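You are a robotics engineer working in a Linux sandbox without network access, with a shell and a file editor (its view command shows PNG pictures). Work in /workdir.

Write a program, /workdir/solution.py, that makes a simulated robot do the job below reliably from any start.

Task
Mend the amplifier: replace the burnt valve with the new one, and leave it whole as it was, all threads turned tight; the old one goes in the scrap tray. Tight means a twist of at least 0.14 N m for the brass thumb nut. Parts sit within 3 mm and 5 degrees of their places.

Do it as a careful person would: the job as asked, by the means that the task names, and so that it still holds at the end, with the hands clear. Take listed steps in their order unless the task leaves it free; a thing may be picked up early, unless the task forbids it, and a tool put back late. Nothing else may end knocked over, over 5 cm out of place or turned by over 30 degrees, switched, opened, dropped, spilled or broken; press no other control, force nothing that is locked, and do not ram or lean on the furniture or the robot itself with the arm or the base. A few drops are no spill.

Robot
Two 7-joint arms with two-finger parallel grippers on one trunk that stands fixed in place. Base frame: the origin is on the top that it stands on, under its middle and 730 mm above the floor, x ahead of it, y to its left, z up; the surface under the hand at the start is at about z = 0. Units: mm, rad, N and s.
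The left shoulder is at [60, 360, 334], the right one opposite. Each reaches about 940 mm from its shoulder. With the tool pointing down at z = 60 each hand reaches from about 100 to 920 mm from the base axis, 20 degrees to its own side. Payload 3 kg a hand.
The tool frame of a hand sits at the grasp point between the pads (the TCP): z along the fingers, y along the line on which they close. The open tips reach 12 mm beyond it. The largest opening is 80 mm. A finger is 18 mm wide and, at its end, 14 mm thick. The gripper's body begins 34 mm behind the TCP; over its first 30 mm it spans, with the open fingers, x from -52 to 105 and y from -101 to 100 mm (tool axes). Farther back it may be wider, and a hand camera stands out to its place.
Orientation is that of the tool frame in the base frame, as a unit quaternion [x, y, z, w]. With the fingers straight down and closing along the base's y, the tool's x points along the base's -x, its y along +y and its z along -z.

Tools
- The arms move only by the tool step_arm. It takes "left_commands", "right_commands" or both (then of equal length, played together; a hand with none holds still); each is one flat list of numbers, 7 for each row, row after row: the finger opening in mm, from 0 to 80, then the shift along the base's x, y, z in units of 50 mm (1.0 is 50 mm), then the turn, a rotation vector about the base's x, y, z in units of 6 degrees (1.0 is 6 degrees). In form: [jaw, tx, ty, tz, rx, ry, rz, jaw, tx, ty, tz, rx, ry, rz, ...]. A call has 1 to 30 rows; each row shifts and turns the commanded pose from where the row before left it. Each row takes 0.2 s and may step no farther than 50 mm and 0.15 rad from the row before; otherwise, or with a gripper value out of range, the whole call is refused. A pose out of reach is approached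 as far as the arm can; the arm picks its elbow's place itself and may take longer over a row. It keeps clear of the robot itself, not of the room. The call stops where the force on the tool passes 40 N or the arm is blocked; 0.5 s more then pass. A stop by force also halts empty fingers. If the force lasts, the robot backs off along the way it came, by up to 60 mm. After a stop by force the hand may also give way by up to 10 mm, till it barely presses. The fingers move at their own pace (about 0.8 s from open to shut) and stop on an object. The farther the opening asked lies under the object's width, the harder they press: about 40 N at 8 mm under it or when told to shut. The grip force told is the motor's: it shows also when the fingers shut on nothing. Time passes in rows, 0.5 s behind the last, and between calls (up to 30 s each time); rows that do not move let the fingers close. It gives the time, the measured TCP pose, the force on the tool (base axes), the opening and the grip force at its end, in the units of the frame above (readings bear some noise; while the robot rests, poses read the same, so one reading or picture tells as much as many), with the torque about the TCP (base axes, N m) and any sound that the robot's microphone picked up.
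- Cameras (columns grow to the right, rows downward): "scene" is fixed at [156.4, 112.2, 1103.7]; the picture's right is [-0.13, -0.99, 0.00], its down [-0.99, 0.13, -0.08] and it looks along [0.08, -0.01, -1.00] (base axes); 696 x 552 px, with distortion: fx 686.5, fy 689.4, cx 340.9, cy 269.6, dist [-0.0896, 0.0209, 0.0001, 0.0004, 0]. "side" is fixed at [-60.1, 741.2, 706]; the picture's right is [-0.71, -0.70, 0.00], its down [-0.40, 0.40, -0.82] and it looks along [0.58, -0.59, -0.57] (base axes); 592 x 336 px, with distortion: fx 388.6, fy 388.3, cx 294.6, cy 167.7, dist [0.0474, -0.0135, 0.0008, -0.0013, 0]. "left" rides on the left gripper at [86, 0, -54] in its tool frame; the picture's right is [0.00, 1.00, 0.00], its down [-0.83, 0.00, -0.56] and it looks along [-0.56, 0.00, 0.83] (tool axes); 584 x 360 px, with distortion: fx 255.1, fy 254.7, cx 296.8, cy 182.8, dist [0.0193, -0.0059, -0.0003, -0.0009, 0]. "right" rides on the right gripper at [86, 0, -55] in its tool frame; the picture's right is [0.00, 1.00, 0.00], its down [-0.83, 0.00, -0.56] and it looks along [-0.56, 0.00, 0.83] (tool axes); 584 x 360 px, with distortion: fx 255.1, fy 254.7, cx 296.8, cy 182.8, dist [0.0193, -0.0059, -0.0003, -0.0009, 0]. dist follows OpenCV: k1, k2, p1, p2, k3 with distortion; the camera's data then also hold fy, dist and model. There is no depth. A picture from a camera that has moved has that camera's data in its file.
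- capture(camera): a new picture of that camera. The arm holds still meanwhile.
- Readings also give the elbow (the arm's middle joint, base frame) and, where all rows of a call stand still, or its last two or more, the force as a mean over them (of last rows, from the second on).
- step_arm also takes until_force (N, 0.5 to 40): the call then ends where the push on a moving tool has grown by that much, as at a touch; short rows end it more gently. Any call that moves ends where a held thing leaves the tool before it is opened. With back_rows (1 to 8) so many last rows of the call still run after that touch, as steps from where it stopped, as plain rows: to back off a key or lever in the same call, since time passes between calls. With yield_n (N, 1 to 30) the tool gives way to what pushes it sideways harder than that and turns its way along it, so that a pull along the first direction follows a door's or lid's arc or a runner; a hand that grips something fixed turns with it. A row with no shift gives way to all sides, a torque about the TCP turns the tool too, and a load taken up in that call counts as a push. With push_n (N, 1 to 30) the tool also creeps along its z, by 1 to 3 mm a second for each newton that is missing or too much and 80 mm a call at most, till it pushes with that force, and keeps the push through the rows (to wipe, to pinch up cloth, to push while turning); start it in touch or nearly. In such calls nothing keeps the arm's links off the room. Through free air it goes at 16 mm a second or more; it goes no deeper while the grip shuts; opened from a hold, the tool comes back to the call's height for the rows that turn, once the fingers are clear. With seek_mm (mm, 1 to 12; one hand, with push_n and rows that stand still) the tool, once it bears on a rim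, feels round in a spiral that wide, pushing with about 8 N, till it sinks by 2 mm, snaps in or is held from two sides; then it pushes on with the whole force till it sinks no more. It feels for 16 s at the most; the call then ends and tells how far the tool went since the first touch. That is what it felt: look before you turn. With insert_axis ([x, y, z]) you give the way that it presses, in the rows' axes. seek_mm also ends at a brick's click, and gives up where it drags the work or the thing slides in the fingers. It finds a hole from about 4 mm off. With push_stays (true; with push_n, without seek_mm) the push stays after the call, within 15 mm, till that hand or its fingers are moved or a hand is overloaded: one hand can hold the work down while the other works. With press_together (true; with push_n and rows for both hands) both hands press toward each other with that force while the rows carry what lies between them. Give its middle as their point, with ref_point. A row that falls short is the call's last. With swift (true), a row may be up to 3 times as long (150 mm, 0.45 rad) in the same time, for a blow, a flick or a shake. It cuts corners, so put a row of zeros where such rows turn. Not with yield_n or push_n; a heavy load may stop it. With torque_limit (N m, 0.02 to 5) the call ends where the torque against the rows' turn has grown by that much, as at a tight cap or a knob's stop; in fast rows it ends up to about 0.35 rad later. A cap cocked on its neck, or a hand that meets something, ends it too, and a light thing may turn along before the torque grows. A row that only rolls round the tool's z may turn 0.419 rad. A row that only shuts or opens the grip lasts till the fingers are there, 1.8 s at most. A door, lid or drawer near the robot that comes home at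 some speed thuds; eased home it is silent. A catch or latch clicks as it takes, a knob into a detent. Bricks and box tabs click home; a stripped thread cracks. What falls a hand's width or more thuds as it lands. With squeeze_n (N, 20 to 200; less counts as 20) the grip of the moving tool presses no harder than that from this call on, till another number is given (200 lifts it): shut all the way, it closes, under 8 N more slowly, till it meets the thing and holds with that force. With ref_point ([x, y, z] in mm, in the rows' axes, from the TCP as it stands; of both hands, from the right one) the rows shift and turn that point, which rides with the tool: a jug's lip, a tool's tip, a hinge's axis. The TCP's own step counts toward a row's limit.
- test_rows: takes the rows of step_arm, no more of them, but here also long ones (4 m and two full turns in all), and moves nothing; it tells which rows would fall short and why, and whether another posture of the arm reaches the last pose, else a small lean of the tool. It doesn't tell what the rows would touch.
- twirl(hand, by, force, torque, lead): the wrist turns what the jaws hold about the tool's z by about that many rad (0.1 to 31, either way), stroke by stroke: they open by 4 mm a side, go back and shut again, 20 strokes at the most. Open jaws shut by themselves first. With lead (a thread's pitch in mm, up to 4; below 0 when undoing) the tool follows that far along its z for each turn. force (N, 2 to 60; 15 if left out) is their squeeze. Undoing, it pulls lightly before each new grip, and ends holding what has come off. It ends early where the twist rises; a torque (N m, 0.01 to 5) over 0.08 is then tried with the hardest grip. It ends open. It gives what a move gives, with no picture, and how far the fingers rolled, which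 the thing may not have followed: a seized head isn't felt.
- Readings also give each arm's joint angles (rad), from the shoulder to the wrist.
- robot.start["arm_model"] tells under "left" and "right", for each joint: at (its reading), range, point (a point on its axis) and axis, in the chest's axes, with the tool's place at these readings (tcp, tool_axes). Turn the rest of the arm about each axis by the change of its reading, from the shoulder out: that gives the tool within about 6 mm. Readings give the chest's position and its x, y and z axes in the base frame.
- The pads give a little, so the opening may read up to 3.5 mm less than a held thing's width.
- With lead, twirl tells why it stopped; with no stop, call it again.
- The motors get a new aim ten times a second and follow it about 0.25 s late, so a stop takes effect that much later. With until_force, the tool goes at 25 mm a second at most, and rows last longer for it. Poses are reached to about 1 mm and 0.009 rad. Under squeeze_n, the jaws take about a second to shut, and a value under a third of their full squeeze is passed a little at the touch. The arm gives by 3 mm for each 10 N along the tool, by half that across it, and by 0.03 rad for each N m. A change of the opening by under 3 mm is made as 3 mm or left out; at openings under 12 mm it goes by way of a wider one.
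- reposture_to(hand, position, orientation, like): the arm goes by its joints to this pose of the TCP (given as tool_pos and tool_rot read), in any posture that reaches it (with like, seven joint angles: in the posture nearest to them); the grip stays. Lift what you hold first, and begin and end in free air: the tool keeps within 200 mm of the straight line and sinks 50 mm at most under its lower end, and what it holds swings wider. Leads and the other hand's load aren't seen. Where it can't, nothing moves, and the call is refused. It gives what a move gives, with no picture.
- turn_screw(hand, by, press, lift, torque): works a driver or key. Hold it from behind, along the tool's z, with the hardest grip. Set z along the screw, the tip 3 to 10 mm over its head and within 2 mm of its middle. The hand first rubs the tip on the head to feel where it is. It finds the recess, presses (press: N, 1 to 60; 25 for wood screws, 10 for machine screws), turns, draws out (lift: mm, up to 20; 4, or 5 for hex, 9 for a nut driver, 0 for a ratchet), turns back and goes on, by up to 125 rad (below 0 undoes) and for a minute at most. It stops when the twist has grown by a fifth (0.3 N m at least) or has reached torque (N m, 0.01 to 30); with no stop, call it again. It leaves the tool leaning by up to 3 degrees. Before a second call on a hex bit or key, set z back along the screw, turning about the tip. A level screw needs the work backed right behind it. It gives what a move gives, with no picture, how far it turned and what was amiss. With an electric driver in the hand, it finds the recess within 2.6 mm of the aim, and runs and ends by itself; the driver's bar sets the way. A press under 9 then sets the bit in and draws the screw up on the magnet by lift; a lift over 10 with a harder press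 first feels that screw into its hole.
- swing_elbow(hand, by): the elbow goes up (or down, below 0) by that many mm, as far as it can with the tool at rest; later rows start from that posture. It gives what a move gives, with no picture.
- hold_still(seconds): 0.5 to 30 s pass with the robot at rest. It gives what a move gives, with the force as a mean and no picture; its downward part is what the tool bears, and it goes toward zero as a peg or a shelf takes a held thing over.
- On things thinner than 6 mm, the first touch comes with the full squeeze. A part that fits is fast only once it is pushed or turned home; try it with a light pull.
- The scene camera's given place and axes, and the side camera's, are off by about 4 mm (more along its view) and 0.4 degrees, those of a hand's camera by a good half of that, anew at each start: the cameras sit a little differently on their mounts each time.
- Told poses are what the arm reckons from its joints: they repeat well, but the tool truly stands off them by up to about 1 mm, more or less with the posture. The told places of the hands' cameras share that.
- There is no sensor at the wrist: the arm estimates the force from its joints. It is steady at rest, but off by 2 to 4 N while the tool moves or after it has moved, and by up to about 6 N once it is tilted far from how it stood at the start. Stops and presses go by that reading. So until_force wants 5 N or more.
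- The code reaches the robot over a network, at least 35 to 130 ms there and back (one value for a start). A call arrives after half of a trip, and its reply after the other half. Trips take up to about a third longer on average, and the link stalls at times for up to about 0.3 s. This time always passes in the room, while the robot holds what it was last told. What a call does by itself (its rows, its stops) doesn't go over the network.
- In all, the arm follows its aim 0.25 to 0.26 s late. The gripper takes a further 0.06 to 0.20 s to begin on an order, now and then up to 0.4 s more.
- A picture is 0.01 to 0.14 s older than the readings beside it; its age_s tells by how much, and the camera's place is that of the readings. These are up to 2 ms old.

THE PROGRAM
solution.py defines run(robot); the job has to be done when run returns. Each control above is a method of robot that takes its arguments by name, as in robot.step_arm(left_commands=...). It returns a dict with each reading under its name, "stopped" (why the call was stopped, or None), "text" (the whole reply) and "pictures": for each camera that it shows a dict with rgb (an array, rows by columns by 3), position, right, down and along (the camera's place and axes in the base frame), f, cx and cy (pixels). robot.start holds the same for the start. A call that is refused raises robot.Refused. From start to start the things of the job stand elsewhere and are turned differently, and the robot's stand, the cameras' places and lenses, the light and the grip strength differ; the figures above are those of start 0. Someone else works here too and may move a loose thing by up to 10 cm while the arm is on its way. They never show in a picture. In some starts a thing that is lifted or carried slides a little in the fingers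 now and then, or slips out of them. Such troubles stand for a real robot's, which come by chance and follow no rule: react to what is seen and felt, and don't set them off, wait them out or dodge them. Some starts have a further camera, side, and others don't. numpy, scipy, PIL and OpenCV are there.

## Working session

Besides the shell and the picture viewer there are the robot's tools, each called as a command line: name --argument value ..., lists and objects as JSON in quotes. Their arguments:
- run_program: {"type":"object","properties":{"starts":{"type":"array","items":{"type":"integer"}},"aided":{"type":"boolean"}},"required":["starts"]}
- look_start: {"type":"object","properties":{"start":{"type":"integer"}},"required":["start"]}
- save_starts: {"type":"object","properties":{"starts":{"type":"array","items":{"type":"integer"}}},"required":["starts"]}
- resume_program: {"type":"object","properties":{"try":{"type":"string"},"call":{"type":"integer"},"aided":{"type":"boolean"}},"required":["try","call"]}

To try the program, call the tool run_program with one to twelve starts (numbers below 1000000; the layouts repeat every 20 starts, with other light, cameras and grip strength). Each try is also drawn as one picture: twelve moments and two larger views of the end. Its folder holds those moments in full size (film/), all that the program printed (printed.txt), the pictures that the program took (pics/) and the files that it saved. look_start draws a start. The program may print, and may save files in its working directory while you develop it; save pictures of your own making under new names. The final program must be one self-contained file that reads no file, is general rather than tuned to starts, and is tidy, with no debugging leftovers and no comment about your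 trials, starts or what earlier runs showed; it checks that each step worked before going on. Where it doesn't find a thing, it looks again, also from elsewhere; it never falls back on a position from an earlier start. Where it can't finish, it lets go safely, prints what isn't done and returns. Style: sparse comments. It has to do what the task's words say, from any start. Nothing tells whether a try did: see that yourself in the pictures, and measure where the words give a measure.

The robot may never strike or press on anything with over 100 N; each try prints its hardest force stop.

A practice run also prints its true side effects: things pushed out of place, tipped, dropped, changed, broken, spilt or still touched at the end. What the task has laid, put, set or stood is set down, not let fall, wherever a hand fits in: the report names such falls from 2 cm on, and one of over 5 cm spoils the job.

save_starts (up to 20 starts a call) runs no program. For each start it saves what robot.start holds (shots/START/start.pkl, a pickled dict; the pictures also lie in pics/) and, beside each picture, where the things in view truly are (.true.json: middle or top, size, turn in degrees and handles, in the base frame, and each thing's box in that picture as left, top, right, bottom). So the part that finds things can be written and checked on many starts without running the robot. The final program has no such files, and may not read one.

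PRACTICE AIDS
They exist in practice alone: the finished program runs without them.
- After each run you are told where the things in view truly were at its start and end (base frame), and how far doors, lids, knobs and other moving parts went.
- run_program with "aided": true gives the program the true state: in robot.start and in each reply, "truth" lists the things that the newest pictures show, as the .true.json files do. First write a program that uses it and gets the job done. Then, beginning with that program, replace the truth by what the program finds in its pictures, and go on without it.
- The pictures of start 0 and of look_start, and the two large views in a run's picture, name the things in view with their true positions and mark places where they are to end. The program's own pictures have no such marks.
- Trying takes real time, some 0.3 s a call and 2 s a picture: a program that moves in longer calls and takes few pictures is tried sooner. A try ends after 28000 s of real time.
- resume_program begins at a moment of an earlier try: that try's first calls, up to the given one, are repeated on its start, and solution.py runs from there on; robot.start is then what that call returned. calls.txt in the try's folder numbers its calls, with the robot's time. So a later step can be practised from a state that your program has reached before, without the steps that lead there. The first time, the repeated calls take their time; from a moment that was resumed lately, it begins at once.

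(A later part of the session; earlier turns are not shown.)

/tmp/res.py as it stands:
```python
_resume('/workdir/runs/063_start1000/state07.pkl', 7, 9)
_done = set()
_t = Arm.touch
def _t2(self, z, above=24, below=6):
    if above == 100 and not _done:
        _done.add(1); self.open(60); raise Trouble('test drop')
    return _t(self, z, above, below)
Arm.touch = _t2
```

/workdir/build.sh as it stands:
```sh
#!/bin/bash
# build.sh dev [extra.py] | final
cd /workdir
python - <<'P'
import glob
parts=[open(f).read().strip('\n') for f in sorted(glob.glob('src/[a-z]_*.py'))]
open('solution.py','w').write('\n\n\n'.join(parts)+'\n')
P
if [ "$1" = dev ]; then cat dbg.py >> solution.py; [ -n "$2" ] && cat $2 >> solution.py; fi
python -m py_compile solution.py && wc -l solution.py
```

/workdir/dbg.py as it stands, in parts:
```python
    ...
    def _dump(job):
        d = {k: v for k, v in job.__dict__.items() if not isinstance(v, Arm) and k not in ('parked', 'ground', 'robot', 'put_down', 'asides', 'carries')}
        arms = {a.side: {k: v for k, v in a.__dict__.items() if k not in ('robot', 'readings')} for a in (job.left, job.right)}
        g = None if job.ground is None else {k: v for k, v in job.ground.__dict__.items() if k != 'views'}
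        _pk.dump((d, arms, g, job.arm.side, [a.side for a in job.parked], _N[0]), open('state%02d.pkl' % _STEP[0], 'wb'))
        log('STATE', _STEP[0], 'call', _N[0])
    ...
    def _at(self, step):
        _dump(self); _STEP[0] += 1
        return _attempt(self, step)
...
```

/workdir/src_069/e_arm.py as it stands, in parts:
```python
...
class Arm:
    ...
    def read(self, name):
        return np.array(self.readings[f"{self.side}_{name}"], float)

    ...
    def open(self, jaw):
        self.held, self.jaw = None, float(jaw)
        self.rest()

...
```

```bash
cd /workdir && cp solution.py final_071.py && cp -r src src_071 && cat dbg.py && cat res.sh lg.sh
```

```text
# ---- development hooks ----
import pickle as _pk, sys as _sys
np.set_printoptions(precision=2, suppress=True, linewidth=220)
_LOG = []
def log(*a):
    if not _LOG: _LOG.append(open('log.txt', 'w'))
    print(*a, file=_LOG[0], flush=True)
def _where(skip=2):
    f, names = _sys._getframe(skip), []
    while f:
        n = f.f_code.co_name
        if n == 'run': break
        if not n.startswith(('_', '<')) and n not in ('follow', 'move', 'rest', 'shift', 'view', 'call'): names.append(n)
        f = f.f_back
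    return names[::-1]
_N = [0]
_call = Arm.call
def _logged_call(self, name, **kw):
    reply = _call(self, name, **kw); _N[0] += 1
    w = _where()
    if name == 'capture':
        p = reply['pictures'][self.side]
        fn = 'p%04d_%s_%s' % (_N[0], self.side[0], w[-1] if w else 'run')
        _pk.dump({**p, 'tcp': self.tcp, 'R': self.axes, 'opening': self.opening, 'offset': self.offset, 'balance': self.balance, 'truth': reply.get('truth'), 'where': w}, open(fn + '.pkl', 'wb'))
        log(_N[0], 'PIC', fn)
    else:
        extra = [l[:110] for l in reply['text'].split('\n') if not l.startswith(('left joints', 'right joints', 'left_', 'right_', 'chest', 'time_s', 'head pan', 'stops so'))]
        opts = {k: v for k, v in kw.items() if not k.endswith('commands') and name == 'step_arm'}
        log(_N[0], '%.1f' % reply['time_s'], self.side[0], '/'.join(w[-3:]), name if name != 'step_arm' else '', opts or '', 'at', self.tcp, 'F', self.read('force'), 'T', self.read('torque'), 'op', self.opening, self.read('grip_force'), 'j', self.read('joint angles'), extra or '')
    return reply
Arm.call = _logged_call
def now(readings, name): return [t for t in readings.get('truth') or [] if t['name'] == name and 'centre' in t]
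def _fmt(x):
    if isinstance(x, (np.ndarray, float, np.floating)): return str(np.round(x, 2))
    if isinstance(x, Rod): return 'Rod%s%s' % (np.round(x.middle, 1), np.round(x.frame[:, 0], 2))
    if isinstance(x, Arm): return x.side
    if isinstance(x, tuple): return '(' + ', '.join(_fmt(y) for y in x) + ')'
    return str(x)[:60]
def _wrap(name, holder=None):
    f = globals()[name] if holder is None else getattr(holder, name)
    def g(*a, **k):
        r = f(*a, **k)
        log('   =', name, _fmt(r), '<-', [_fmt(x) for x in a if isinstance(x, np.ndarray) and x.size < 5])
        return r
    if holder is None: globals()[name] = g
    else: setattr(holder, name, g)
for _n in ('camera_offset', 'white_balance', 'fit_chassis', 'find_nut', 'find_valve', 'find_cage', 'fit_cage', 'find_shield', 'find_hole', 'find_socket', 'find_stripe', 'find_base', 'shows_tray', 'shows_valve', 'holds_valve'): _wrap(_n)
for _n in ('amplifier', 'tray', 'block', 'leaflet'): _wrap(_n, Ground)
for _n in ('touch', 'seek', 'reaches'): _wrap(_n, Arm)
if 'Job' in globals():
    for _n in ('shield_on_end', 'fallen_shield', 'feel_nut', 'free_spot', 'plan_carry', 'comes_up'): _wrap(_n, Job)
    _tinit = Trouble.__init__
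    def _ti(self, *a):
        _tinit(self, *a); log('!!! TROUBLE', a, _where()); print('!', _N[0], _where()[1:3], str(a[0])[:80])
    Trouble.__init__ = _ti
    _view = Arm.view
    _last = {}
    def _v(self):
        v = _view(self)
        out = []
        for t in self.readings.get('truth') or []:
            if 'centre' not in t: continue
            k = t['name'] + ('' if 'nut' not in t['name'] else 'L' if t['centre'][1] > _last.get('amplifier chassis', [[0, 75]])[0][1] else 'R')
            s = (t['centre'], t['yaw'], t['tilt'])
            if _last.get(k) != s: out.append((k,) + s); _last[k] = s
        if out: log('   TRUTH', out)
        return v
    Arm.view = _v
    _spin = Job.spin
    def _sp(self, arm, *a):
        _spin(self, arm, *a)
        if 'truth' in self.left.robot.start and _PEEK: arm.view()
    Job.spin = _sp
    _stroke = Job.stroke
    def _st(self, arm, *a, **k):
        r = _stroke(self, arm, *a, **k); log('   = stroke', int(r))
        if 'truth' in self.left.robot.start and _PEEK: arm.view()
        return r
    Job.stroke = _st
_PEEK = True
_PEEK = False
if 'Job' in globals():
    _reaches2 = Arm.reaches
    def _r2(self, *a, **k):
        _N[0] += 1
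        return _reaches2(self, *a, **k)
    Arm.reaches = _r2
    _attempt = Job.attempt
    _STEP = [0]
    def _dump(job):
        d = {k: v for k, v in job.__dict__.items() if not isinstance(v, Arm) and k not in ('parked', 'ground', 'robot', 'put_down', 'asides', 'carries')}
        arms = {a.side: {k: v for k, v in a.__dict__.items() if k not in ('robot', 'readings')} for a in (job.left, job.right)}
        g = None if job.ground is None else {k: v for k, v in job.ground.__dict__.items() if k != 'views'}
        _pk.dump((d, arms, g, job.arm.side, [a.side for a in job.parked], _N[0]), open('state%02d.pkl' % _STEP[0], 'wb'))
        log('STATE', _STEP[0], 'call', _N[0])
    def _restore(job, path):
        d, arms, g, side, parked, n = _pk.load(open(path, 'rb'))
        job.__dict__.update(d)
        if 'set_aside' in d: job.placed = d['set_aside']
        elif 'placed' not in d:
            if job.cage is not None: job.placed['cage'] = [(job.cage, CAGE_BODY[0], 104), (job.cage, HANDLE, 125), (job.cage, CAGE_FOOT, 13)]
            if job.shield is not None: job.placed['shield'] = [(job.shield, SHIELD, 86)]
        for s, a in arms.items(): getattr(job, s).__dict__.update(a)
        if g is not None:
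            job.ground = Ground.__new__(Ground); job.ground.__dict__.update(g); job.wall = job.ground.far_edge()
        job.arm, job.parked, _N[0] = getattr(job, side), [getattr(job, s) for s in parked], n
    def _at(self, step):
        _dump(self); _STEP[0] += 1
        return _attempt(self, step)
    Job.attempt = _at
    def _resume(path, first, last=99):
        init, steps = Job.__init__, Job.steps
        def i2(self, robot):
            init(self, robot); _restore(self, path); _STEP[0] = first
        Job.__init__ = i2
        Job.steps = lambda self: steps(self)[first:last]
#!/bin/bash
# res.sh run_dir step [last] [extra.py] : build a program that resumes at this step
cd /workdir
echo "_resume('/workdir/runs/$1/state$(printf %02d $2).pkl', $2, ${3:-99})" > /tmp/res.py
[ -n "$4" ] && cat $4 >> /tmp/res.py
./build.sh dev /tmp/res.py
grep "^STATE $2 " runs/$1/log.txt
#!/bin/bash
# lg.sh dir [from] [to] : short log
awk -v a=${2:-0} -v b=${3:-99999} '/^[0-9]+ /{n=$1} n>=a&&n<=b' runs/$1/log.txt | grep -v " PIC " | sed -E "s/\"(left|right) joints allow[^\"]*\",? ?//" | sed -E 's/ T \[[^]]*\]//; s/ j \[[^]]*\]//; s/ +/ /g; s/\[ /[/g; s/ \]/]/g; s/stopped in row/stop/; s/\(left hand\)|\(right hand\)//' | cut -c1-${W:-190}
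```

```bash
cd /workdir && awk '{print}' runs/071_start1037/calls.txt | grep -n capture | awk -F: '{print $2}' | tail -32 | tr '\n' ';'; echo; ls runs/071_start1037/pics | grep png | tail -24 | tr '\n' ' '
```

```text
211 330.7 s capture;222 346.8 s capture;225 349.8 s capture;231 358.0 s capture;233 359.2 s capture;239 369.4 s capture;242 373.1 s capture;248 382.9 s capture;251 386.4 s capture;253 389.2 s capture;255 392.0 s capture;264 406.6 s capture;281 432.9 s capture;284 437.4 s capture;286 438.6 s capture;304 472.0 s capture;306 476.1 s capture;308 478.9 s capture;326 508.3 s capture;328 509.7 s capture;330 510.7 s capture;336 516.3 s capture;390 611.8 s capture;392 613.3 s capture;394 614.3 s capture;439 698.1 s capture;441 699.6 s capture;443 700.5 s capture;509 814.9 s capture;511 816.5 s capture;513 817.7 s capture;519 823.5 s capture;
289_left.png 291_left.png 293_left.png 303_left.png 321_right.png 325_right.png 327_right.png 346_left.png 348_left.png 350_left.png 369_left.png 371_left.png 373_left.png 380_left.png 437_left.png 439_left.png 441_left.png 488_left.png 490_left.png 492_left.png 561_right.png 563_right.png 565_right.png 571_right.png 
```

```bash
cd /workdir && python - <<'P'
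s=open('dbg.py').read()
s=s.replace("""    def _at(self, step):
        _dump(self); _STEP[0] += 1
        return _attempt(self, step)""","""    def _at(self, name, step):
        _dump(self); _STEP[0] += 1
        return _attempt(self, name, step)""")
open('dbg.py','w').write(s)
P
./build.sh dev
```

```text
1665 solution.py
```

run_program --starts '[1037,1044,1024]' --aided true

```text
start 1037: the program ran to its end; ended at 787 s after 495 calls; force stops 0; side effects: none; picture: runs/072_start1037/film.png
truly, at the start (base frame, mm): valve cage middle [352.0, 125.0, 117.0], turned -90.0 degrees; new valve middle [410.0, 442.0, 25.0], turned 84.0 degrees; output valve middle [352.0, 125.0, 93.0], turned -90.0 degrees; rectifier valve middle [352.0, 69.0, 90.0], turned -90.0 degrees; valve shield middle [352.0, 181.0, 98.0], turned -90.0 degrees; brass thumb nut middle [352.0, 249.0, 70.0], turned -90.0 degrees; brass thumb nut middle [352.0, 1.0, 70.0], turned -90.0 degrees; scrap tray top [439.0, -165.0, 14.0], turned -90.0 degrees; amplifier chassis middle [385.0, 125.0, 66.0], turned -90.0 degrees; leaflet middle [604.0, 125.0, 143.0], turned -90.0 degrees; blue job board middle [440.0, 125.0, 13.0], turned -90.0 degrees; scrap tray middle [439.0, -165.0, 24.0], turned -90.0 degrees
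truly, at the end (base frame, mm): valve cage middle [353.0, 124.0, 117.0], turned -90.0 degrees; new valve middle [353.0, 181.0, 88.0], turned -91.0 degrees; output valve middle [353.0, 125.0, 93.0], turned -90.0 degrees; rectifier valve middle [353.0, 69.0, 90.0], turned -90.0 degrees; valve shield middle [353.0, 181.0, 98.0], turned -90.0 degrees; brass thumb nut middle [353.0, 249.0, 70.0], turned -76.0 degrees; brass thumb nut middle [353.0, 1.0, 70.0], turned 134.0 degrees; burnt valve middle [429.0, -163.0, 28.0], turned -157.0 degrees; scrap tray top [440.0, -165.0, 14.0], turned -90.0 degrees

start 1044: the program ran to its end; ended at 784 s after 508 calls; force stops 0; side effects: none; picture: runs/072_start1044/film.png
truly, at the start (base frame, mm): valve cage middle [352.0, 75.0, 117.0], turned -90.0 degrees; new valve middle [268.0, 166.0, 25.0], turned -68.0 degrees; output valve middle [352.0, 75.0, 93.0], turned -90.0 degrees; rectifier valve middle [352.0, 19.0, 90.0], turned -90.0 degrees; valve shield middle [352.0, 131.0, 98.0], turned -90.0 degrees; brass thumb nut middle [352.0, 199.0, 70.0], turned -90.0 degrees; brass thumb nut middle [352.0, -49.0, 70.0], turned -90.0 degrees; scrap tray top [439.0, -215.0, 14.0], turned -90.0 degrees; leaflet middle [604.0, 75.0, 143.0], turned -90.0 degrees; scrap tray middle [439.0, -215.0, 24.0], turned -90.0 degrees; amplifier chassis middle [385.0, 75.0, 66.0], turned -90.0 degrees
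truly, at the end (base frame, mm): valve cage middle [352.0, 75.0, 117.0], turned -90.0 degrees; new valve middle [353.0, 131.0, 88.0], turned -90.0 degrees; output valve middle [353.0, 75.0, 93.0], turned -90.0 degrees; rectifier valve middle [353.0, 19.0, 90.0], turned -90.0 degrees; valve shield middle [352.0, 131.0, 98.0], turned -89.0 degrees; brass thumb nut middle [352.0, 199.0, 70.0], turned -89.0 degrees; brass thumb nut middle [353.0, -49.0, 70.0], turned -112.0 degrees; burnt valve middle [436.0, -216.0, 28.0], turned -156.0 degrees; scrap tray top [439.0, -215.0, 14.0], turned -90.0 degrees

start 1024: the program ran to its end; ended at 815 s after 537 calls; force stops 0; side effects: none; picture: runs/072_start1024/film.png
truly, at the start (base frame, mm): valve cage middle [352.0, 75.0, 117.0], turned -90.0 degrees; new valve middle [268.0, 166.0, 25.0], turned -68.0 degrees; output valve middle [352.0, 75.0, 93.0], turned -90.0 degrees; rectifier valve middle [352.0, 19.0, 90.0], turned -90.0 degrees; valve shield middle [352.0, 131.0, 98.0], turned -90.0 degrees; brass thumb nut middle [352.0, 199.0, 70.0], turned -90.0 degrees; brass thumb nut middle [352.0, -49.0, 70.0], turned -90.0 degrees; scrap tray top [439.0, -215.0, 14.0], turned -90.0 degrees; scrap tray middle [439.0, -215.0, 24.0], turned -90.0 degrees; leaflet middle [604.0, 75.0, 143.0], turned -90.0 degrees
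truly, at the end (base frame, mm): valve cage middle [353.0, 74.0, 117.0], turned -90.0 degrees; new valve middle [352.0, 131.0, 88.0], turned -93.0 degrees; output valve middle [352.0, 75.0, 93.0], turned -90.0 degrees; rectifier valve middle [352.0, 19.0, 90.0], turned -90.0 degrees; valve shield middle [352.0, 131.0, 98.0], turned -90.0 degrees; brass thumb nut middle [352.0, 199.0, 70.0], turned 119.0 degrees; brass thumb nut middle [353.0, -49.0, 70.0], turned -28.0 degrees; burnt valve middle [432.0, -216.0, 28.0], turned -156.0 degrees; scrap tray top [439.0, -215.0, 14.0], turned -90.0 degrees
! 252 ['fit_new_valve', 'stand_valve_up'] a part slipped out of the hand
Setback in trying to plug the new valve in: a part slipped out of the hand.
```

```bash
cd /workdir && awk '$1>=322 && $1<=445 {printf "%s:%s(%.1f)%s ", $1, $2, $2-p, ($4=="step_arm"?"":$4); } {p=$2}' runs/071_start1037/calls.txt; echo; echo; grep -n "STATE" runs/072_start1037/log.txt; W=170 ./lg.sh 072_start1037 $(grep "^STATE 9 " runs/072_start1037/log.txt | awk '{print $4}') $(grep "^STATE 10 " runs/072_start1037/log.txt | awk '{print $4}') | grep -v TRUTH | cut -c1-170 | head -130
```

```text
322:504.0(1.0) 323:505.3(1.3) 324:507.3(2.0) 325:508.1(0.8) 326:508.3(0.2)capture 327:509.6(1.3) 328:509.7(0.1)capture 329:510.6(0.9) 330:510.7(0.1)capture 331:511.6(0.9) 332:512.9(1.3) 333:514.1(1.2) 334:515.3(1.2) 335:516.1(0.8) 336:516.3(0.2)capture 337:517.1(0.8) 338:518.0(0.9) 339:519.2(1.2) 340:520.0(0.8) 341:520.8(0.8) 342:525.4(4.6) 343:526.8(1.4) 344:527.6(0.8) 345:528.5(0.9) 346:529.3(0.8) 347:530.5(1.2) 348:532.0(1.5) 349:533.0(1.0) 350:534.5(1.5) 351:535.5(1.0) 352:541.5(6.0) 353:542.4(0.9) 354:543.2(0.8) 355:549.2(6.0) 356:550.1(0.9) 357:550.9(0.8) 358:556.9(6.0) 359:557.8(0.9) 360:558.6(0.8) 361:564.6(6.0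) 362:565.5(0.9) 363:566.3(0.8) 364:572.3(6.0) 365:573.1(0.8) 366:574.0(0.9) 367:580.0(6.0) 368:580.9(0.9) 369:581.7(0.8) 370:587.7(6.0) 371:588.8(1.1) 372:589.6(0.8) 373:590.6(1.0) 374:592.9(2.3) 375:594.5(1.6) 376:596.0(1.5) 377:597.1(1.1) 378:599.3(2.2) 379:601.1(1.8) 380:602.4(1.3) 381:603.6(1.2) 382:604.6(1.0) 383:605.5(0.9) 384:606.7(1.2) 385:607.8(1.1) 386:608.8(1.0) 387:610.0(1.2) 388:610.9(0.9) 389:611.7(0.8) 390:611.8(0.1)capture 391:613.1(1.3) 392:613.3(0.2)capture 393:614.1(0.8) 394:614.3(0.2)capture 395:615.1(0.8) 396:616.4(1.3) 397:617.9(1.5) 398:618.9(1.0) 399:620.1(1.2) 400:621.7(1.6) 401:627.8(6.1) 402:628.6(0.8) 403:629.4(0.8) 404:635.5(6.1) 405:636.3(0.8) 406:637.1(0.8) 407:643.2(6.1) 408:644.0(0.8) 409:644.8(0.8) 410:650.9(6.1) 411:651.7(0.8) 412:652.5(0.8) 413:658.6(6.1) 414:659.4(0.8) 415:660.2(0.8) 416:666.3(6.1) 417:667.1(0.8) 418:667.9(0.8) 419:674.0(6.1) 420:675.0(1.0) 421:675.8(0.8) 422:676.9(1.1) 423:679.1(2.2) 424:680.5(1.4) 425:682.0(1.5) 426:683.2(1.2) 427:685.4(2.2) 428:686.9(1.5) 429:688.1(1.2) 430:689.3(1.2) 431:690.4(1.1) 432:691.2(0.8) 433:692.4(1.2) 434:694.1(1.7) 435:695.1(1.0) 436:696.3(1.2) 437:697.2(0.9) 438:698.0(0.8) 439:698.1(0.1)capture 440:699.4(1.3) 441:699.6(0.2)capture 442:700.4(0.8) 443:700.5(0.1)capture 444:701.4(0.9) 445:702.7(1.3) 

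1:STATE 0 call 0
21:STATE 1 call 10
102:STATE 2 call 77
177:STATE 3 call 139
201:STATE 4 call 157
223:STATE 5 call 174
258:STATE 6 call 198
377:STATE 7 call 284
407:STATE 8 call 308
439:STATE 9 call 331
535:STATE 10 call 409
331 528.3 l attempt/put_on_cage at [352.6 127.3 221.1] F [0.3 -1.4 -0.6] op 40.0 0.1 
STATE 9 call 331
332 529.1 l look_at_end/travel/fly at [353.1 126.6 265.9] F [1.4 -0.6 0.8] op 40.0 0.0 
333 531.9 l look_at_end/travel/fly at [353.5 1.4 266.1] F [0.4 0.1 1.5] op 31.8 0.2 
334 533.5 l look_at_end/travel/fly at [354.1 0.9 229.9] F [-0.2 0. 1.8] op 31.8 0.0 
 = fit_chassis [353.18 126.47 0.08] <- ['[353.09 124.48 0.11]']
 = find_nut None <- ['[353.69 2.84 80.]']
 = find_nut [381.87 -5.88 74.] <- ['[383.5 -7. 74.]']
336 534.9 l put_on_nut/close_in_on_nut/fly at [381.5 -5.9 119.2] F [0.2 -1.4 0.6] op 27.8 0.0 
 = find_nut [381.59 -6.8 74.] <- ['[381.87 -5.88 74.]']
338 536.3 l put_on_nut/close_in_on_nut/fly at [381.3 -6.4 96.] F [0.4 -1. 2.1] op 27.8 0.1 
 = find_nut [381.82 -6.83 74.] <- ['[381.59 -6.8 74.]']
340 537.3 l put_on_nut/close_in_on_nut/fly at [381.6 -6.6 93.9] F [0.6 -0.4 2.4] op 27.8 0.0 
341 538.6 l put_on_nut/close_in_on_nut/approach {'until_force': 9} at [382.1 -7.1 77.9] F [1. -0.2 3.2] op 27.8 0.0 
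342 540.4 l put_on_nut/take/grip {'squeeze_n': 25} at [381.9 -7.4 78.2] F [0.7 -0.7 2.2] op 20.7 24.8 
343 541.6 l attempt/put_on_nut/start_nut at [381.8 -6.8 102.1] F [0.5 -1.2 0.1] op 20.7 25.4 
344 542.5 l put_on_nut/start_nut/fly at [353.7 2.6 102.2] F [0.8 -0.8 0.1] op 20.7 25.4 
 = find_nut [354.1 2.87 98.] <- ['[353.7 2.6 98.]']
346 543.5 l attempt/put_on_nut/start_nut at [354.3 2.3 100.2] F [0.8 -0.8 0.6] op 20.7 25.5 
347 544.3 l start_nut/g/touch at [353.9 2.2 97.5] F [1. -0.5 1.3] op 20.7 25.6 
348 545.8 l start_nut/g/touch {'until_force': 5.5} at [352.9 1.7 86.1] F [0.9 -0.9 1.7] op 20.7 26.1 ['stop 4 : the force on the tool changed by as much as was asked; the
 = touch 86.1 <- []
349 547.3 l attempt/put_on_nut/start_nut at [353.1 1.6 86.] F [-0.2 -3.5 4.4] op 20.7 25.0 
350 548.1 l comes_up/grip_nut/grip {'squeeze_n': 25} at [353.1 1.6 86.] F [0. -3.4 4.4] op 20.7 25.5 
351 548.9 l start_nut/g/comes_up at [353.1 1.6 86.] F [-0.4 -5. -4.2] op 20.7 25.6 
352 549.8 l start_nut/g/comes_up at [353.1 1.6 86.] F [-1.1 -2.2 4.9] op 20.7 25.5 
 = comes_up False <- ['[353.69 2.84 84.5]']
353 551.2 l put_on_nut/start_nut/open at [353.1 1.6 85.9] F [0.8 0. 2.] op 31.8 0.1 
354 552.7 l run_nut_down/grip_nut/grip {'squeeze_n': 25} at [353.1 1.6 85.9] F [0.8 0. 2.1] op 20.7 23.7 
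355 553.9 l put_on_nut/run_nut_down/open at [353.1 1.5 85.9] F [0.7 0. 2.1] op 31.8 0.1 
356 555.3 l put_on_nut/run_nut_down/spin at [354.2 3. 84.4] F [0.6 -2.1 1.6] op 31.8 0.1 
357 556.5 l run_nut_down/spin/open at [354.1 3. 84.4] F [0.4 -2.1 1.6] op 23.7 0.1 
358 562.5 l put_on_nut/run_nut_down/spin at [354.2 2.9 84.1] F [0.8 -0.6 1.9] op 23.7 0.0 
359 563.3 l put_on_nut/run_nut_down/spin at [354. 3.1 84.2] F [0.9 -0.9 2.2] op 23.7 0.1 
360 564.1 l run_nut_down/spin/open at [353.7 3.1 83.6] F [0.8 -0.5 2.1] op 23.7 0.1 
361 570.2 l put_on_nut/run_nut_down/spin at [353.7 3.1 83.8] F [0.8 -0.7 2.4] op 23.7 0.2 
362 571.0 l put_on_nut/run_nut_down/spin at [353.8 3.3 82.4] F [1.3 -0.6 2.5] op 23.7 0.1 
363 571.8 l run_nut_down/spin/open at [353.9 3.3 82.5] F [1.1 -0.6 2.6] op 23.7 0.1 
364 577.9 l put_on_nut/run_nut_down/spin at [354. 3.5 82.] F [0.3 -0.6 1.5] op 23.7 0.1 
365 578.7 l put_on_nut/run_nut_down/spin at [354. 3.6 82.1] F [0.3 -0.4 1.5] op 23.7 0.1 
366 579.5 l run_nut_down/spin/open at [354. 3.6 82.1] F [0.3 -0.4 1.5] op 23.7 0.2 
367 585.6 l put_on_nut/run_nut_down/spin at [353.5 2.9 81.3] F [0.7 -0.1 1.3] op 23.7 0.0 
368 586.4 l put_on_nut/run_nut_down/spin at [353.5 3. 81.3] F [0.7 -0.1 1.3] op 23.7 0.0 
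369 587.2 l run_nut_down/spin/open at [353.6 3. 80.8] F [0.8 -0.5 1.7] op 23.7 0.0 
370 593.2 l put_on_nut/run_nut_down/spin at [353.8 3.4 80.7] F [-0.4 0.3 1.3] op 23.7 0.0 
371 594.1 l put_on_nut/run_nut_down/spin at [353.8 3.5 80.7] F [-0.4 0.4 1.3] op 23.7 0.1 
372 594.9 l run_nut_down/spin/open at [353.8 3.5 80.7] F [-0.4 0.2 1.3] op 23.7 0.1 
373 600.9 l put_on_nut/run_nut_down/spin at [353.3 3.2 80.2] F [0.5 -0.8 0.7] op 23.7 0.1 
374 601.8 l put_on_nut/run_nut_down/spin at [353.4 3.4 80.4] F [0.6 -0.8 0.8] op 23.7 0.0 
375 602.6 l run_nut_down/spin/open at [353.4 3.4 80.4] F [0.5 -0.7 0.7] op 23.7 0.1 
376 608.6 l put_on_nut/run_nut_down/spin at [353.1 3.3 80.2] F [0.7 -0.7 2.4] op 23.7 0.1 
377 609.6 l put_on_nut/run_nut_down/open at [353.1 3.3 80.1] F [0.7 -0.6 2.3] op 31.8 0.1 
378 610.5 l put_on_nut/run_nut_down/stroke at [353.3 3.6 80.2] F [0.1 -1.7 2.] op 31.8 0.0 
379 611.7 l stroke/grip_nut/grip {'squeeze_n': 40} at [353.1 3.6 80.1] F [0.4 -2.2 2.2] op 20.7 43.2 
380 614.0 l put_on_nut/run_nut_down/stroke at [354.5 2.7 79.9] F [5.9 -7.8 1.1] op 20.7 43.3 
381 615.4 l run_nut_down/stroke/open at [354.8 2.3 80.] F [2.1 -3.9 1.2] op 31.4 0.2 
 = stroke 0
382 616.8 l put_on_nut/run_nut_down/stroke at [352.6 3.3 80.4] F [0.1 -1.3 1.2] op 31.8 0.1 
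383 618.0 l stroke/grip_nut/grip {'squeeze_n': 40} at [353.1 3.7 80.3] F [0.9 -1.2 1.] op 20.7 42.8 
384 620.3 l put_on_nut/run_nut_down/stroke at [354.3 3.2 80.8] F [4.5 -4.8 0.8] op 20.7 42.9 
385 621.7 l run_nut_down/stroke/open at [354.4 2.7 80.9] F [-0.1 -2.7 0.8] op 31.4 0.0 
 = stroke 0
386 623.0 l run_nut_down/g/feel_nut at [353.4 3.9 102.4] F [0.7 -2.3 1.3] op 31.4 0.1 
387 624.2 l run_nut_down/g/feel_nut at [353.5 3.9 102.3] F [0.7 -2.4 1.3] op 0.0 33.7 
388 625.2 l run_nut_down/g/feel_nut {'squeeze_n': 25} at [353.5 3.9 102.3] F [0.7 -2.3 1.4] op 0.0 32.9 
389 626.0 l feel_nut/g/touch at [353.4 3.8 100.1] F [0.1 -1.8 1.3] op 0.0 33.1 
390 627.4 l feel_nut/g/touch {'until_force': 5.5} at [353.8 3.8 92.2] F [-0.2 -1.3 3.4] op 0.0 33.4 ['stop 3 : the force on the tool changed by as much as was asked; the 
 = touch 92.2 <- []
391 628.2 l run_nut_down/g/feel_nut at [353.9 3.8 92.1] F [-0.3 -0.4 5.8] op 0.0 33.6 
392 629.1 l run_nut_down/g/feel_nut at [353.6 4. 101.3] F [0.2 -1.1 0.2] op 0.0 33.3 
393 630.3 l g/feel_nut/open at [353.7 4. 101.3] F [0.1 -1.2 0.2] op 31.8 0.1 
394 631.1 l g/feel_nut/fly at [353.7 4. 101.3] F [0.2 -1.1 0.3] op 31.8 0.0 
 = feel_nut 92.1 <- ['[353.8 2.8 77.]']
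395 632.6 l put_on_nut/run_nut_down/approach {'until_force': 9} at [353.2 3.2 80.4] F [0.8 -0.6 1.] op 31.8 0.1 
396 633.6 l run_nut_down/tighten/stroke at [352.7 3.8 80.2] F [0.8 -1. 0.1] op 31.8 0.0 
397 634.8 l stroke/grip_nut/grip {'squeeze_n': 40} at [353.1 3.6 80.4] F [1.8 -0.9 0.7] op 20.7 42.9 
398 635.8 l run_nut_down/tighten/stroke {'torque_limit': 0.22} at [353. 3.2 80.4] F [-0.1 -1. 0.3] op 20.7 43.0 ['stop 2 : the torque grew by the amount asked; the comman
399 636.8 l tighten/stroke/open at [352.9 3.3 80.3] F [-0.1 -0.8 -0.1] op 31.8 0.0 
 = stroke 1
400 637.6 l run_nut_down/tighten/stroke at [354. 3.3 80.4] F [-0.5 -1.2 -0.2] op 31.8 0.1 
401 638.7 l stroke/grip_nut/grip {'squeeze_n': 40} at [353.2 3.9 80.2] F [-4. -0.1 1.7] op 20.7 42.9 
402 639.6 l run_nut_down/tighten/stroke {'torque_limit': 0.22} at [353.2 3.4 80.4] F [-1.9 -2.1 2.7] op 20.7 42.5 ['stop 2 : the torque grew by the amount asked; the comm
403 640.7 l tighten/stroke/open at [353.3 3.4 80.4] F [0.8 -1.8 0.9] op 31.4 0.1 
 = stroke 1
404 641.5 l run_nut_down/tighten/stroke at [354. 3.6 80.1] F [0. -1.2 1.2] op 31.4 0.1 
405 642.7 l stroke/grip_nut/grip {'squeeze_n': 40} at [353.3 3.8 80.1] F [-2.2 -0.9 1.9] op 20.7 42.6 
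406 643.7 l run_nut_down/tighten/stroke {'torque_limit': 0.22} at [353.1 3. 80.1] F [-1.6 -1.5 1.8] op 20.7 43.1 ['stop 2 : the torque grew by the amount asked; the comma
407 644.7 l tighten/stroke/open at [353.5 3.8 80.3] F [0.3 -1.2 1.] op 31.4 0.1 
 = stroke 1
408 645.8 l attempt/put_on_nut/run_nut_down at [353. 3.9 80.] F [0.6 -0.7 2.2] op 31.4 0.1 
409 646.6 l attempt/put_on_nut/run_nut_down at [353.4 4.1 120.] F [0.6 -1.6 0.6] op 31.4 0.0 
STATE 10 call 409
```

```bash
cd /workdir && cat > solution.py <<'P'
def run(robot):
    t = robot.start["text"].split("\n")
    print(" | ".join(l for l in t if not l.startswith(("right", "chest", "left_joint", "left_elbow", "left joints", "left_tool_rot"))))
P
```

```text
(no output)
```

resume_program --try "071_start1037" --call 384 --aided true

```text
start 1037: the program ran to its end; ended at 607 s after 0 calls; force stops 1, the hardest at 40 N; side effects: cage nut is still touched; picture: runs/073_start1037/film.png
truly, at the start (base frame, mm): valve cage middle [352.0, 125.0, 117.0], turned -90.0 degrees; new valve middle [410.0, 442.0, 25.0], turned 84.0 degrees; output valve middle [352.0, 125.0, 93.0], turned -90.0 degrees; rectifier valve middle [352.0, 69.0, 90.0], turned -90.0 degrees; valve shield middle [352.0, 181.0, 98.0], turned -90.0 degrees; brass thumb nut middle [352.0, 249.0, 70.0], turned -90.0 degrees; brass thumb nut middle [352.0, 1.0, 70.0], turned -90.0 degrees; scrap tray top [439.0, -165.0, 14.0], turned -90.0 degrees; amplifier chassis middle [385.0, 125.0, 66.0], turned -90.0 degrees; leaflet middle [604.0, 125.0, 143.0], turned -90.0 degrees; blue job board middle [440.0, 125.0, 13.0], turned -90.0 degrees; scrap tray middle [439.0, -165.0, 24.0], turned -90.0 degrees
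truly, at the end (base frame, mm): valve cage middle [353.0, 125.0, 117.0], turned -90.0 degrees; new valve middle [353.0, 181.0, 88.0], turned -90.0 degrees; output valve middle [353.0, 125.0, 93.0], turned -90.0 degrees; rectifier valve middle [352.0, 69.0, 90.0], turned -90.0 degrees; valve shield middle [353.0, 181.0, 98.0], turned -90.0 degrees; brass thumb nut middle [383.0, 258.0, 67.0], turned -41.0 degrees; brass thumb nut middle [352.0, 1.0, 70.0], turned -79.0 degrees; burnt valve middle [424.0, -157.0, 28.0], turned -159.0 degrees; scrap tray top [439.0, -165.0, 14.0], turned -90.0 degrees; amplifier chassis middle [386.0, 125.0, 66.0], turned -90.0 degrees; blue job board middle [440.0, 125.0, 13.0], turned -90.0 degrees; scrap tray middle [439.0, -165.0, 24.0], turned -90.0 degrees; leaflet middle [604.0, 125.0, 143.0], turned -90.0 degrees
time_s: 606.7 | left_tool_pos: [353.1, 3.6, 92.1] | left_force: [0.6, 0.3, 1.7] | left_torque: [0.09, 0.09, 0.03] | left_opening: 4.4 | left_grip_force: 0.0 | head pan, tilt: [0.276, 1.035] | stops so far: 1, the hardest at 40 N | stopped in row 3 (left hand): the force on the tool passed its limit at 40 N (the readings are from after the stop); the commanded pose is now the measured one
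```

resume_program --try "071_start1037" --call 385 --aided true

```text
start 1037: the program ran to its end; ended at 608 s after 0 calls; force stops 1, the hardest at 40 N; side effects: none; picture: runs/074_start1037/film.png
truly, at the start (base frame, mm): valve cage middle [352.0, 125.0, 117.0], turned -90.0 degrees; new valve middle [410.0, 442.0, 25.0], turned 84.0 degrees; output valve middle [352.0, 125.0, 93.0], turned -90.0 degrees; rectifier valve middle [352.0, 69.0, 90.0], turned -90.0 degrees; valve shield middle [352.0, 181.0, 98.0], turned -90.0 degrees; brass thumb nut middle [352.0, 249.0, 70.0], turned -90.0 degrees; brass thumb nut middle [352.0, 1.0, 70.0], turned -90.0 degrees; scrap tray top [439.0, -165.0, 14.0], turned -90.0 degrees; amplifier chassis middle [385.0, 125.0, 66.0], turned -90.0 degrees; leaflet middle [604.0, 125.0, 143.0], turned -90.0 degrees; blue job board middle [440.0, 125.0, 13.0], turned -90.0 degrees; scrap tray middle [439.0, -165.0, 24.0], turned -90.0 degrees
truly, at the end (base frame, mm): valve cage middle [353.0, 125.0, 117.0], turned -90.0 degrees; output valve middle [353.0, 125.0, 93.0], turned -90.0 degrees; rectifier valve middle [352.0, 69.0, 90.0], turned -90.0 degrees; valve shield middle [353.0, 181.0, 98.0], turned -90.0 degrees; brass thumb nut middle [383.0, 258.0, 67.0], turned -41.0 degrees; brass thumb nut middle [352.0, 1.0, 70.0], turned -79.0 degrees; burnt valve middle [424.0, -157.0, 28.0], turned -159.0 degrees; scrap tray top [439.0, -165.0, 14.0], turned -90.0 degrees; amplifier chassis middle [386.0, 125.0, 66.0], turned -90.0 degrees; blue job board middle [440.0, 125.0, 13.0], turned -90.0 degrees; scrap tray middle [439.0, -165.0, 24.0], turned -90.0 degrees; leaflet middle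 [604.0, 125.0, 143.0], turned -90.0 degrees
time_s: 607.8 | left_tool_pos: [353.2, 3.5, 92.0] | left_force: [0.8, 0.1, 1.5] | left_mean force: [0.74, 0.13, 1.53] | left_torque: [0.1, 0.05, 0.03] | left_opening: 32.2 | left_grip_force: 0.1 | head pan, tilt: [0.276, 1.035] | stops so far: 1, the hardest at 40 N
```

```bash
cd /workdir && awk '$1>=215 && $1<=300 {printf "%s(%.1f)%s ", $1, $2-p, ($4=="step_arm"?"":$4); } {p=$2}' runs/070_start1024/calls.txt; echo; echo;  awk '$1>=235 && $1<=375 {printf "%s(%.1f)%s ", $1, $2-p, ($4=="step_arm"?"":$4); } {p=$2}' runs/071_start1044/calls.txt; echo; ls runs/071_start1044/pics | grep png | tr '\n' ' '
```

```text
215(1.5) 216(1.0) 217(0.1)capture 218(1.6) 219(2.6) 220(2.2) 221(1.8)test_rows 222(3.0) 223(2.0) 224(0.1)capture 225(1.2) 226(0.1)capture 227(2.0) 228(1.4) 229(2.0) 230(2.7) 231(1.0) 232(0.8) 233(1.9) 234(1.0) 235(0.9) 236(1.4) 237(1.4) 238(0.1)capture 239(1.5) 240(1.0) 241(0.1)capture 242(1.1) 243(1.0) 244(1.4) 245(0.1)capture 246(1.2) 247(0.1)capture 248(2.0) 249(1.6) 250(2.1) 251(2.2) 252(2.6) 253(0.1)capture 254(0.9) 255(3.8) 256(0.8) 257(1.6) 258(0.8) 259(0.8) 260(0.9) 261(1.0) 262(1.4) 263(1.8) 264(1.4) 265(0.1)capture 266(1.4) 267(1.6) 268(1.0) 269(0.1)capture 270(1.0) 271(1.2) 272(0.1)capture 273(1.7) 274(1.0) 275(0.1)capture 276(1.0) 277(1.0) 278(1.4) 279(0.1)capture 280(1.2) 281(0.1)capture 282(2.0) 283(1.6) 284(1.6) 285(2.2) 286(2.4) 287(0.1)capture 288(1.0) 289(2.4) 290(0.1)capture 291(1.0) 292(1.0) 293(1.0) 294(1.2) 295(3.6) 296(0.1)capture 297(1.8) 298(1.4) 299(0.1)capture 300(2.6) 

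235(2.1) 236(1.4) 237(1.1) 238(1.8) 239(0.8) 240(0.8) 241(2.0) 242(1.0) 243(1.1) 244(1.4) 245(2.3) 246(0.1)capture 247(2.5) 248(1.0) 249(0.2)capture 250(1.0) 251(1.1) 252(1.4) 253(0.1)capture 254(1.1) 255(0.1)capture 256(2.1) 257(1.4) 258(1.6) 259(2.3) 260(2.5) 261(0.1)capture 262(0.9) 263(2.4) 264(0.1)capture 265(1.3) 266(1.0) 267(1.1) 268(1.4) 269(3.6) 270(0.1)capture 271(2.0) 272(2.2) 273(0.1)capture 274(2.7) 275(0.1)capture 276(2.7) 277(0.1)capture 278(1.9) 279(2.1) 280(1.3) 281(1.4) 282(1.4) 283(2.6) 284(2.6) 285(0.8) 286(0.2)capture 287(0.8) 288(0.9) 289(1.8) 290(0.8) 291(0.8) 292(1.4) 293(16.9) 294(1.6) 295(1.0) 296(0.1)capture 297(1.0) 298(0.8) 299(1.7) 300(0.8) 301(0.8) 302(1.4) 303(16.8) 304(1.6) 305(1.1) 306(0.1)capture 307(1.0) 308(0.8) 309(1.9) 310(0.8) 311(0.8) 312(1.4) 313(17.0) 314(1.7) 315(1.0) 316(0.8) 317(2.6) 318(2.7) 319(1.4) 320(2.5) 321(0.8) 322(0.8) 323(17.3) 324(1.5) 325(1.0) 326(1.2) 327(3.2) 328(1.4) 329(0.2)capture 330(1.5) 331(1.5) 332(1.7)reposture_to 333(2.2) 334(0.1)capture 335(1.9) 336(1.4) 337(0.1)capture 338(2.7) 339(0.1)capture 340(2.7) 341(0.1)capture 342(1.7) 343(2.1) 344(1.2) 345(1.4) 346(1.5) 347(2.6) 348(2.7) 349(0.8) 350(0.1)capture 351(1.1) 352(0.8) 353(2.1) 354(0.9) 355(0.8) 356(1.4) 357(4.3) 358(1.5) 359(1.4) 360(2.3) 361(1.0) 362(1.2) 363(1.4) 364(2.3) 365(3.0) 366(3.4) 367(0.2)capture 368(3.3) 369(1.0) 370(0.1)capture 371(1.1) 372(0.1)capture 373(0.9) 374(1.9) 375(1.5) 
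000_left.png 000_right.png 000_scene.png 000_side.png 002_left.png 003_left.png 005_left.png 008_right.png 009_right.png 011_right.png 019_right.png 021_right.png 023_right.png 096_left.png 098_left.png 100_left.png 156_left.png 177_right.png 195_right.png 207_right.png 210_right.png 219_right.png 225_left.png 228_left.png 232_left.png 239_right.png 241_right.png 259_left.png 262_left.png 270_left.png 272_left.png 285_left.png 288_left.png 292_left.png 294_left.png 301_left.png 304_left.png 310_left.png 313_left.png 316_left.png 318_left.png 327_left.png 338_left.png 349_left.png 375_left.png 380_left.png 383_left.png 385_left.png 387_left.png 397_left.png 415_right.png 418_right.png 420_right.png 438_left.png 440_left.png 442_left.png 461_left.png 463_left.png 465_left.png 471_left.png 553_right.png 555_right.png 557_right.png 563_right.png 
```

```bash
cd /workdir && python - <<'P'
from PIL import Image, ImageDraw
names=['313','316','318','327','338','349','375','385','387','397']
W,H=292,240
sheet=Image.new('RGB',(W*2*3,H*2*2))
sel=['318','327','338','349','387','397']
for k,n in enumerate(sel):
    im=Image.open(f'runs/071_start1044/pics/{n}_left.png').crop((150,80,442,320)).resize((W*2,H*2),Image.LANCZOS)
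    ImageDraw.Draw(im).text((5,5),n,fill='yellow')
    sheet.paste(im,((k%3)*W*2,(k//3)*H*2))
sheet.save('/tmp/s1044.png')
P
```

```text
(no output)
```

View /tmp/s1044.png

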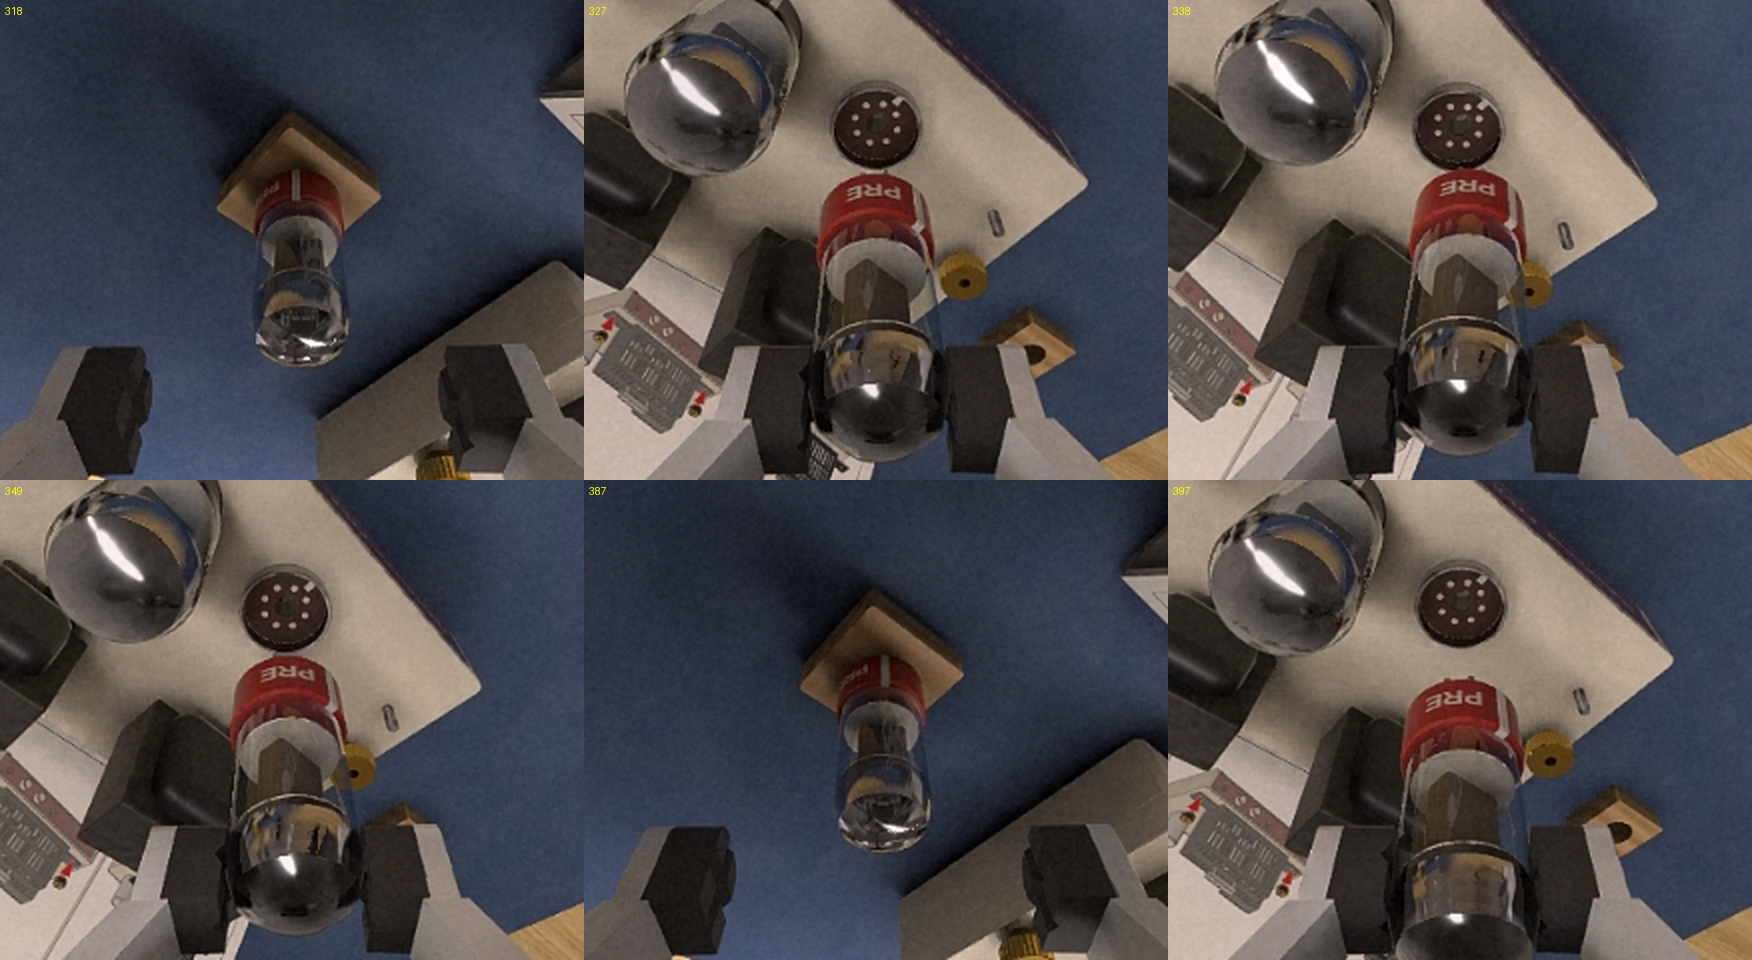

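resume_program --try "071_start1044" --call 293 --aided true

```text
start 1044: the program ran to its end; ended at 459 s after 0 calls; force stops 0; side effects: new valve is still touched; picture: runs/075_start1044/film.png
truly, at the start (base frame, mm): valve cage middle [352.0, 75.0, 117.0], turned -90.0 degrees; new valve middle [268.0, 166.0, 25.0], turned -68.0 degrees; output valve middle [352.0, 75.0, 93.0], turned -90.0 degrees; rectifier valve middle [352.0, 19.0, 90.0], turned -90.0 degrees; valve shield middle [352.0, 131.0, 98.0], turned -90.0 degrees; brass thumb nut middle [352.0, 199.0, 70.0], turned -90.0 degrees; brass thumb nut middle [352.0, -49.0, 70.0], turned -90.0 degrees; scrap tray top [439.0, -215.0, 14.0], turned -90.0 degrees; leaflet middle [604.0, 75.0, 143.0], turned -90.0 degrees; scrap tray middle [439.0, -215.0, 24.0], turned -90.0 degrees; amplifier chassis middle [385.0, 75.0, 66.0], turned -90.0 degrees
truly, at the end (base frame, mm): valve cage middle [243.0, -166.0, 67.0], turned -90.0 degrees; new valve middle [355.0, 131.0, 92.0], turned -90.0 degrees; output valve middle [353.0, 75.0, 93.0], turned -90.0 degrees; rectifier valve middle [353.0, 19.0, 90.0], turned -90.0 degrees; valve shield middle [400.0, -109.0, 48.0], turned -90.0 degrees; brass thumb nut middle [382.0, 209.0, 67.0], turned 47.0 degrees; brass thumb nut middle [380.0, -59.0, 67.0], turned -45.0 degrees; burnt valve middle [434.0, -220.0, 28.0], turned -154.0 degrees; scrap tray top [440.0, -215.0, 14.0], turned -90.0 degrees; amplifier chassis middle [386.0, 75.0, 66.0], turned -90.0 degrees; blue job board middle [440.0, 75.0, 13.0], turned -90.0 degrees; leaflet middle [604.0, 75.0, 143.0], turned -90.0 degrees; scrap tray middle [440.0,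 -215.0, 24.0], turned -90.0 degrees
time_s: 459.2 | left_tool_pos: [355.8, 131.0, 129.6] | left_force: [-1.2, 0.6, 4.2] | left_mean force: [-2.08, 0.72, 8.29] | left_torque: [-0.05, -0.14, 0.0] | left_opening: 26.1 | left_grip_force: 37.8 | the left tool went since the first touch: [3.4, -0.8, -2.7]
```

resume_program --try "070_start1024" --call 255 --aided true

```text
start 1024: the program ran to its end; ended at 387 s after 0 calls; force stops 0; side effects: new valve is still touched; picture: runs/076_start1024/film.png
truly, at the start (base frame, mm): valve cage middle [352.0, 75.0, 117.0], turned -90.0 degrees; new valve middle [268.0, 166.0, 25.0], turned -68.0 degrees; output valve middle [352.0, 75.0, 93.0], turned -90.0 degrees; rectifier valve middle [352.0, 19.0, 90.0], turned -90.0 degrees; valve shield middle [352.0, 131.0, 98.0], turned -90.0 degrees; brass thumb nut middle [352.0, 199.0, 70.0], turned -90.0 degrees; brass thumb nut middle [352.0, -49.0, 70.0], turned -90.0 degrees; scrap tray top [439.0, -215.0, 14.0], turned -90.0 degrees; scrap tray middle [439.0, -215.0, 24.0], turned -90.0 degrees; leaflet middle [604.0, 75.0, 143.0], turned -90.0 degrees
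truly, at the end (base frame, mm): valve cage middle [244.0, -165.0, 67.0], turned -90.0 degrees; new valve middle [437.0, 412.0, 58.0], turned 151.0 degrees; output valve middle [353.0, 75.0, 93.0], turned -90.0 degrees; rectifier valve middle [353.0, 19.0, 90.0], turned -90.0 degrees; valve shield middle [400.0, -110.0, 48.0], turned -90.0 degrees; brass thumb nut middle [382.0, 207.0, 67.0], turned 97.0 degrees; brass thumb nut middle [382.0, -57.0, 67.0], turned 174.0 degrees; burnt valve middle [428.0, -214.0, 28.0], turned -156.0 degrees; scrap tray top [439.0, -215.0, 14.0], turned -90.0 degrees; amplifier chassis middle [386.0, 75.0, 66.0], turned -90.0 degrees; blue job board middle [440.0, 75.0, 13.0], turned -90.0 degrees; leaflet middle [604.0, 75.0, 143.0], turned -90.0 degrees
time_s: 386.7 | left_tool_pos: [449.1, 412.5, 71.1] | left_force: [-0.9, -3.3, 0.0] | left_torque: [0.15, -0.23, -0.33] | left_opening: 26.0 | left_grip_force: 28.0
```

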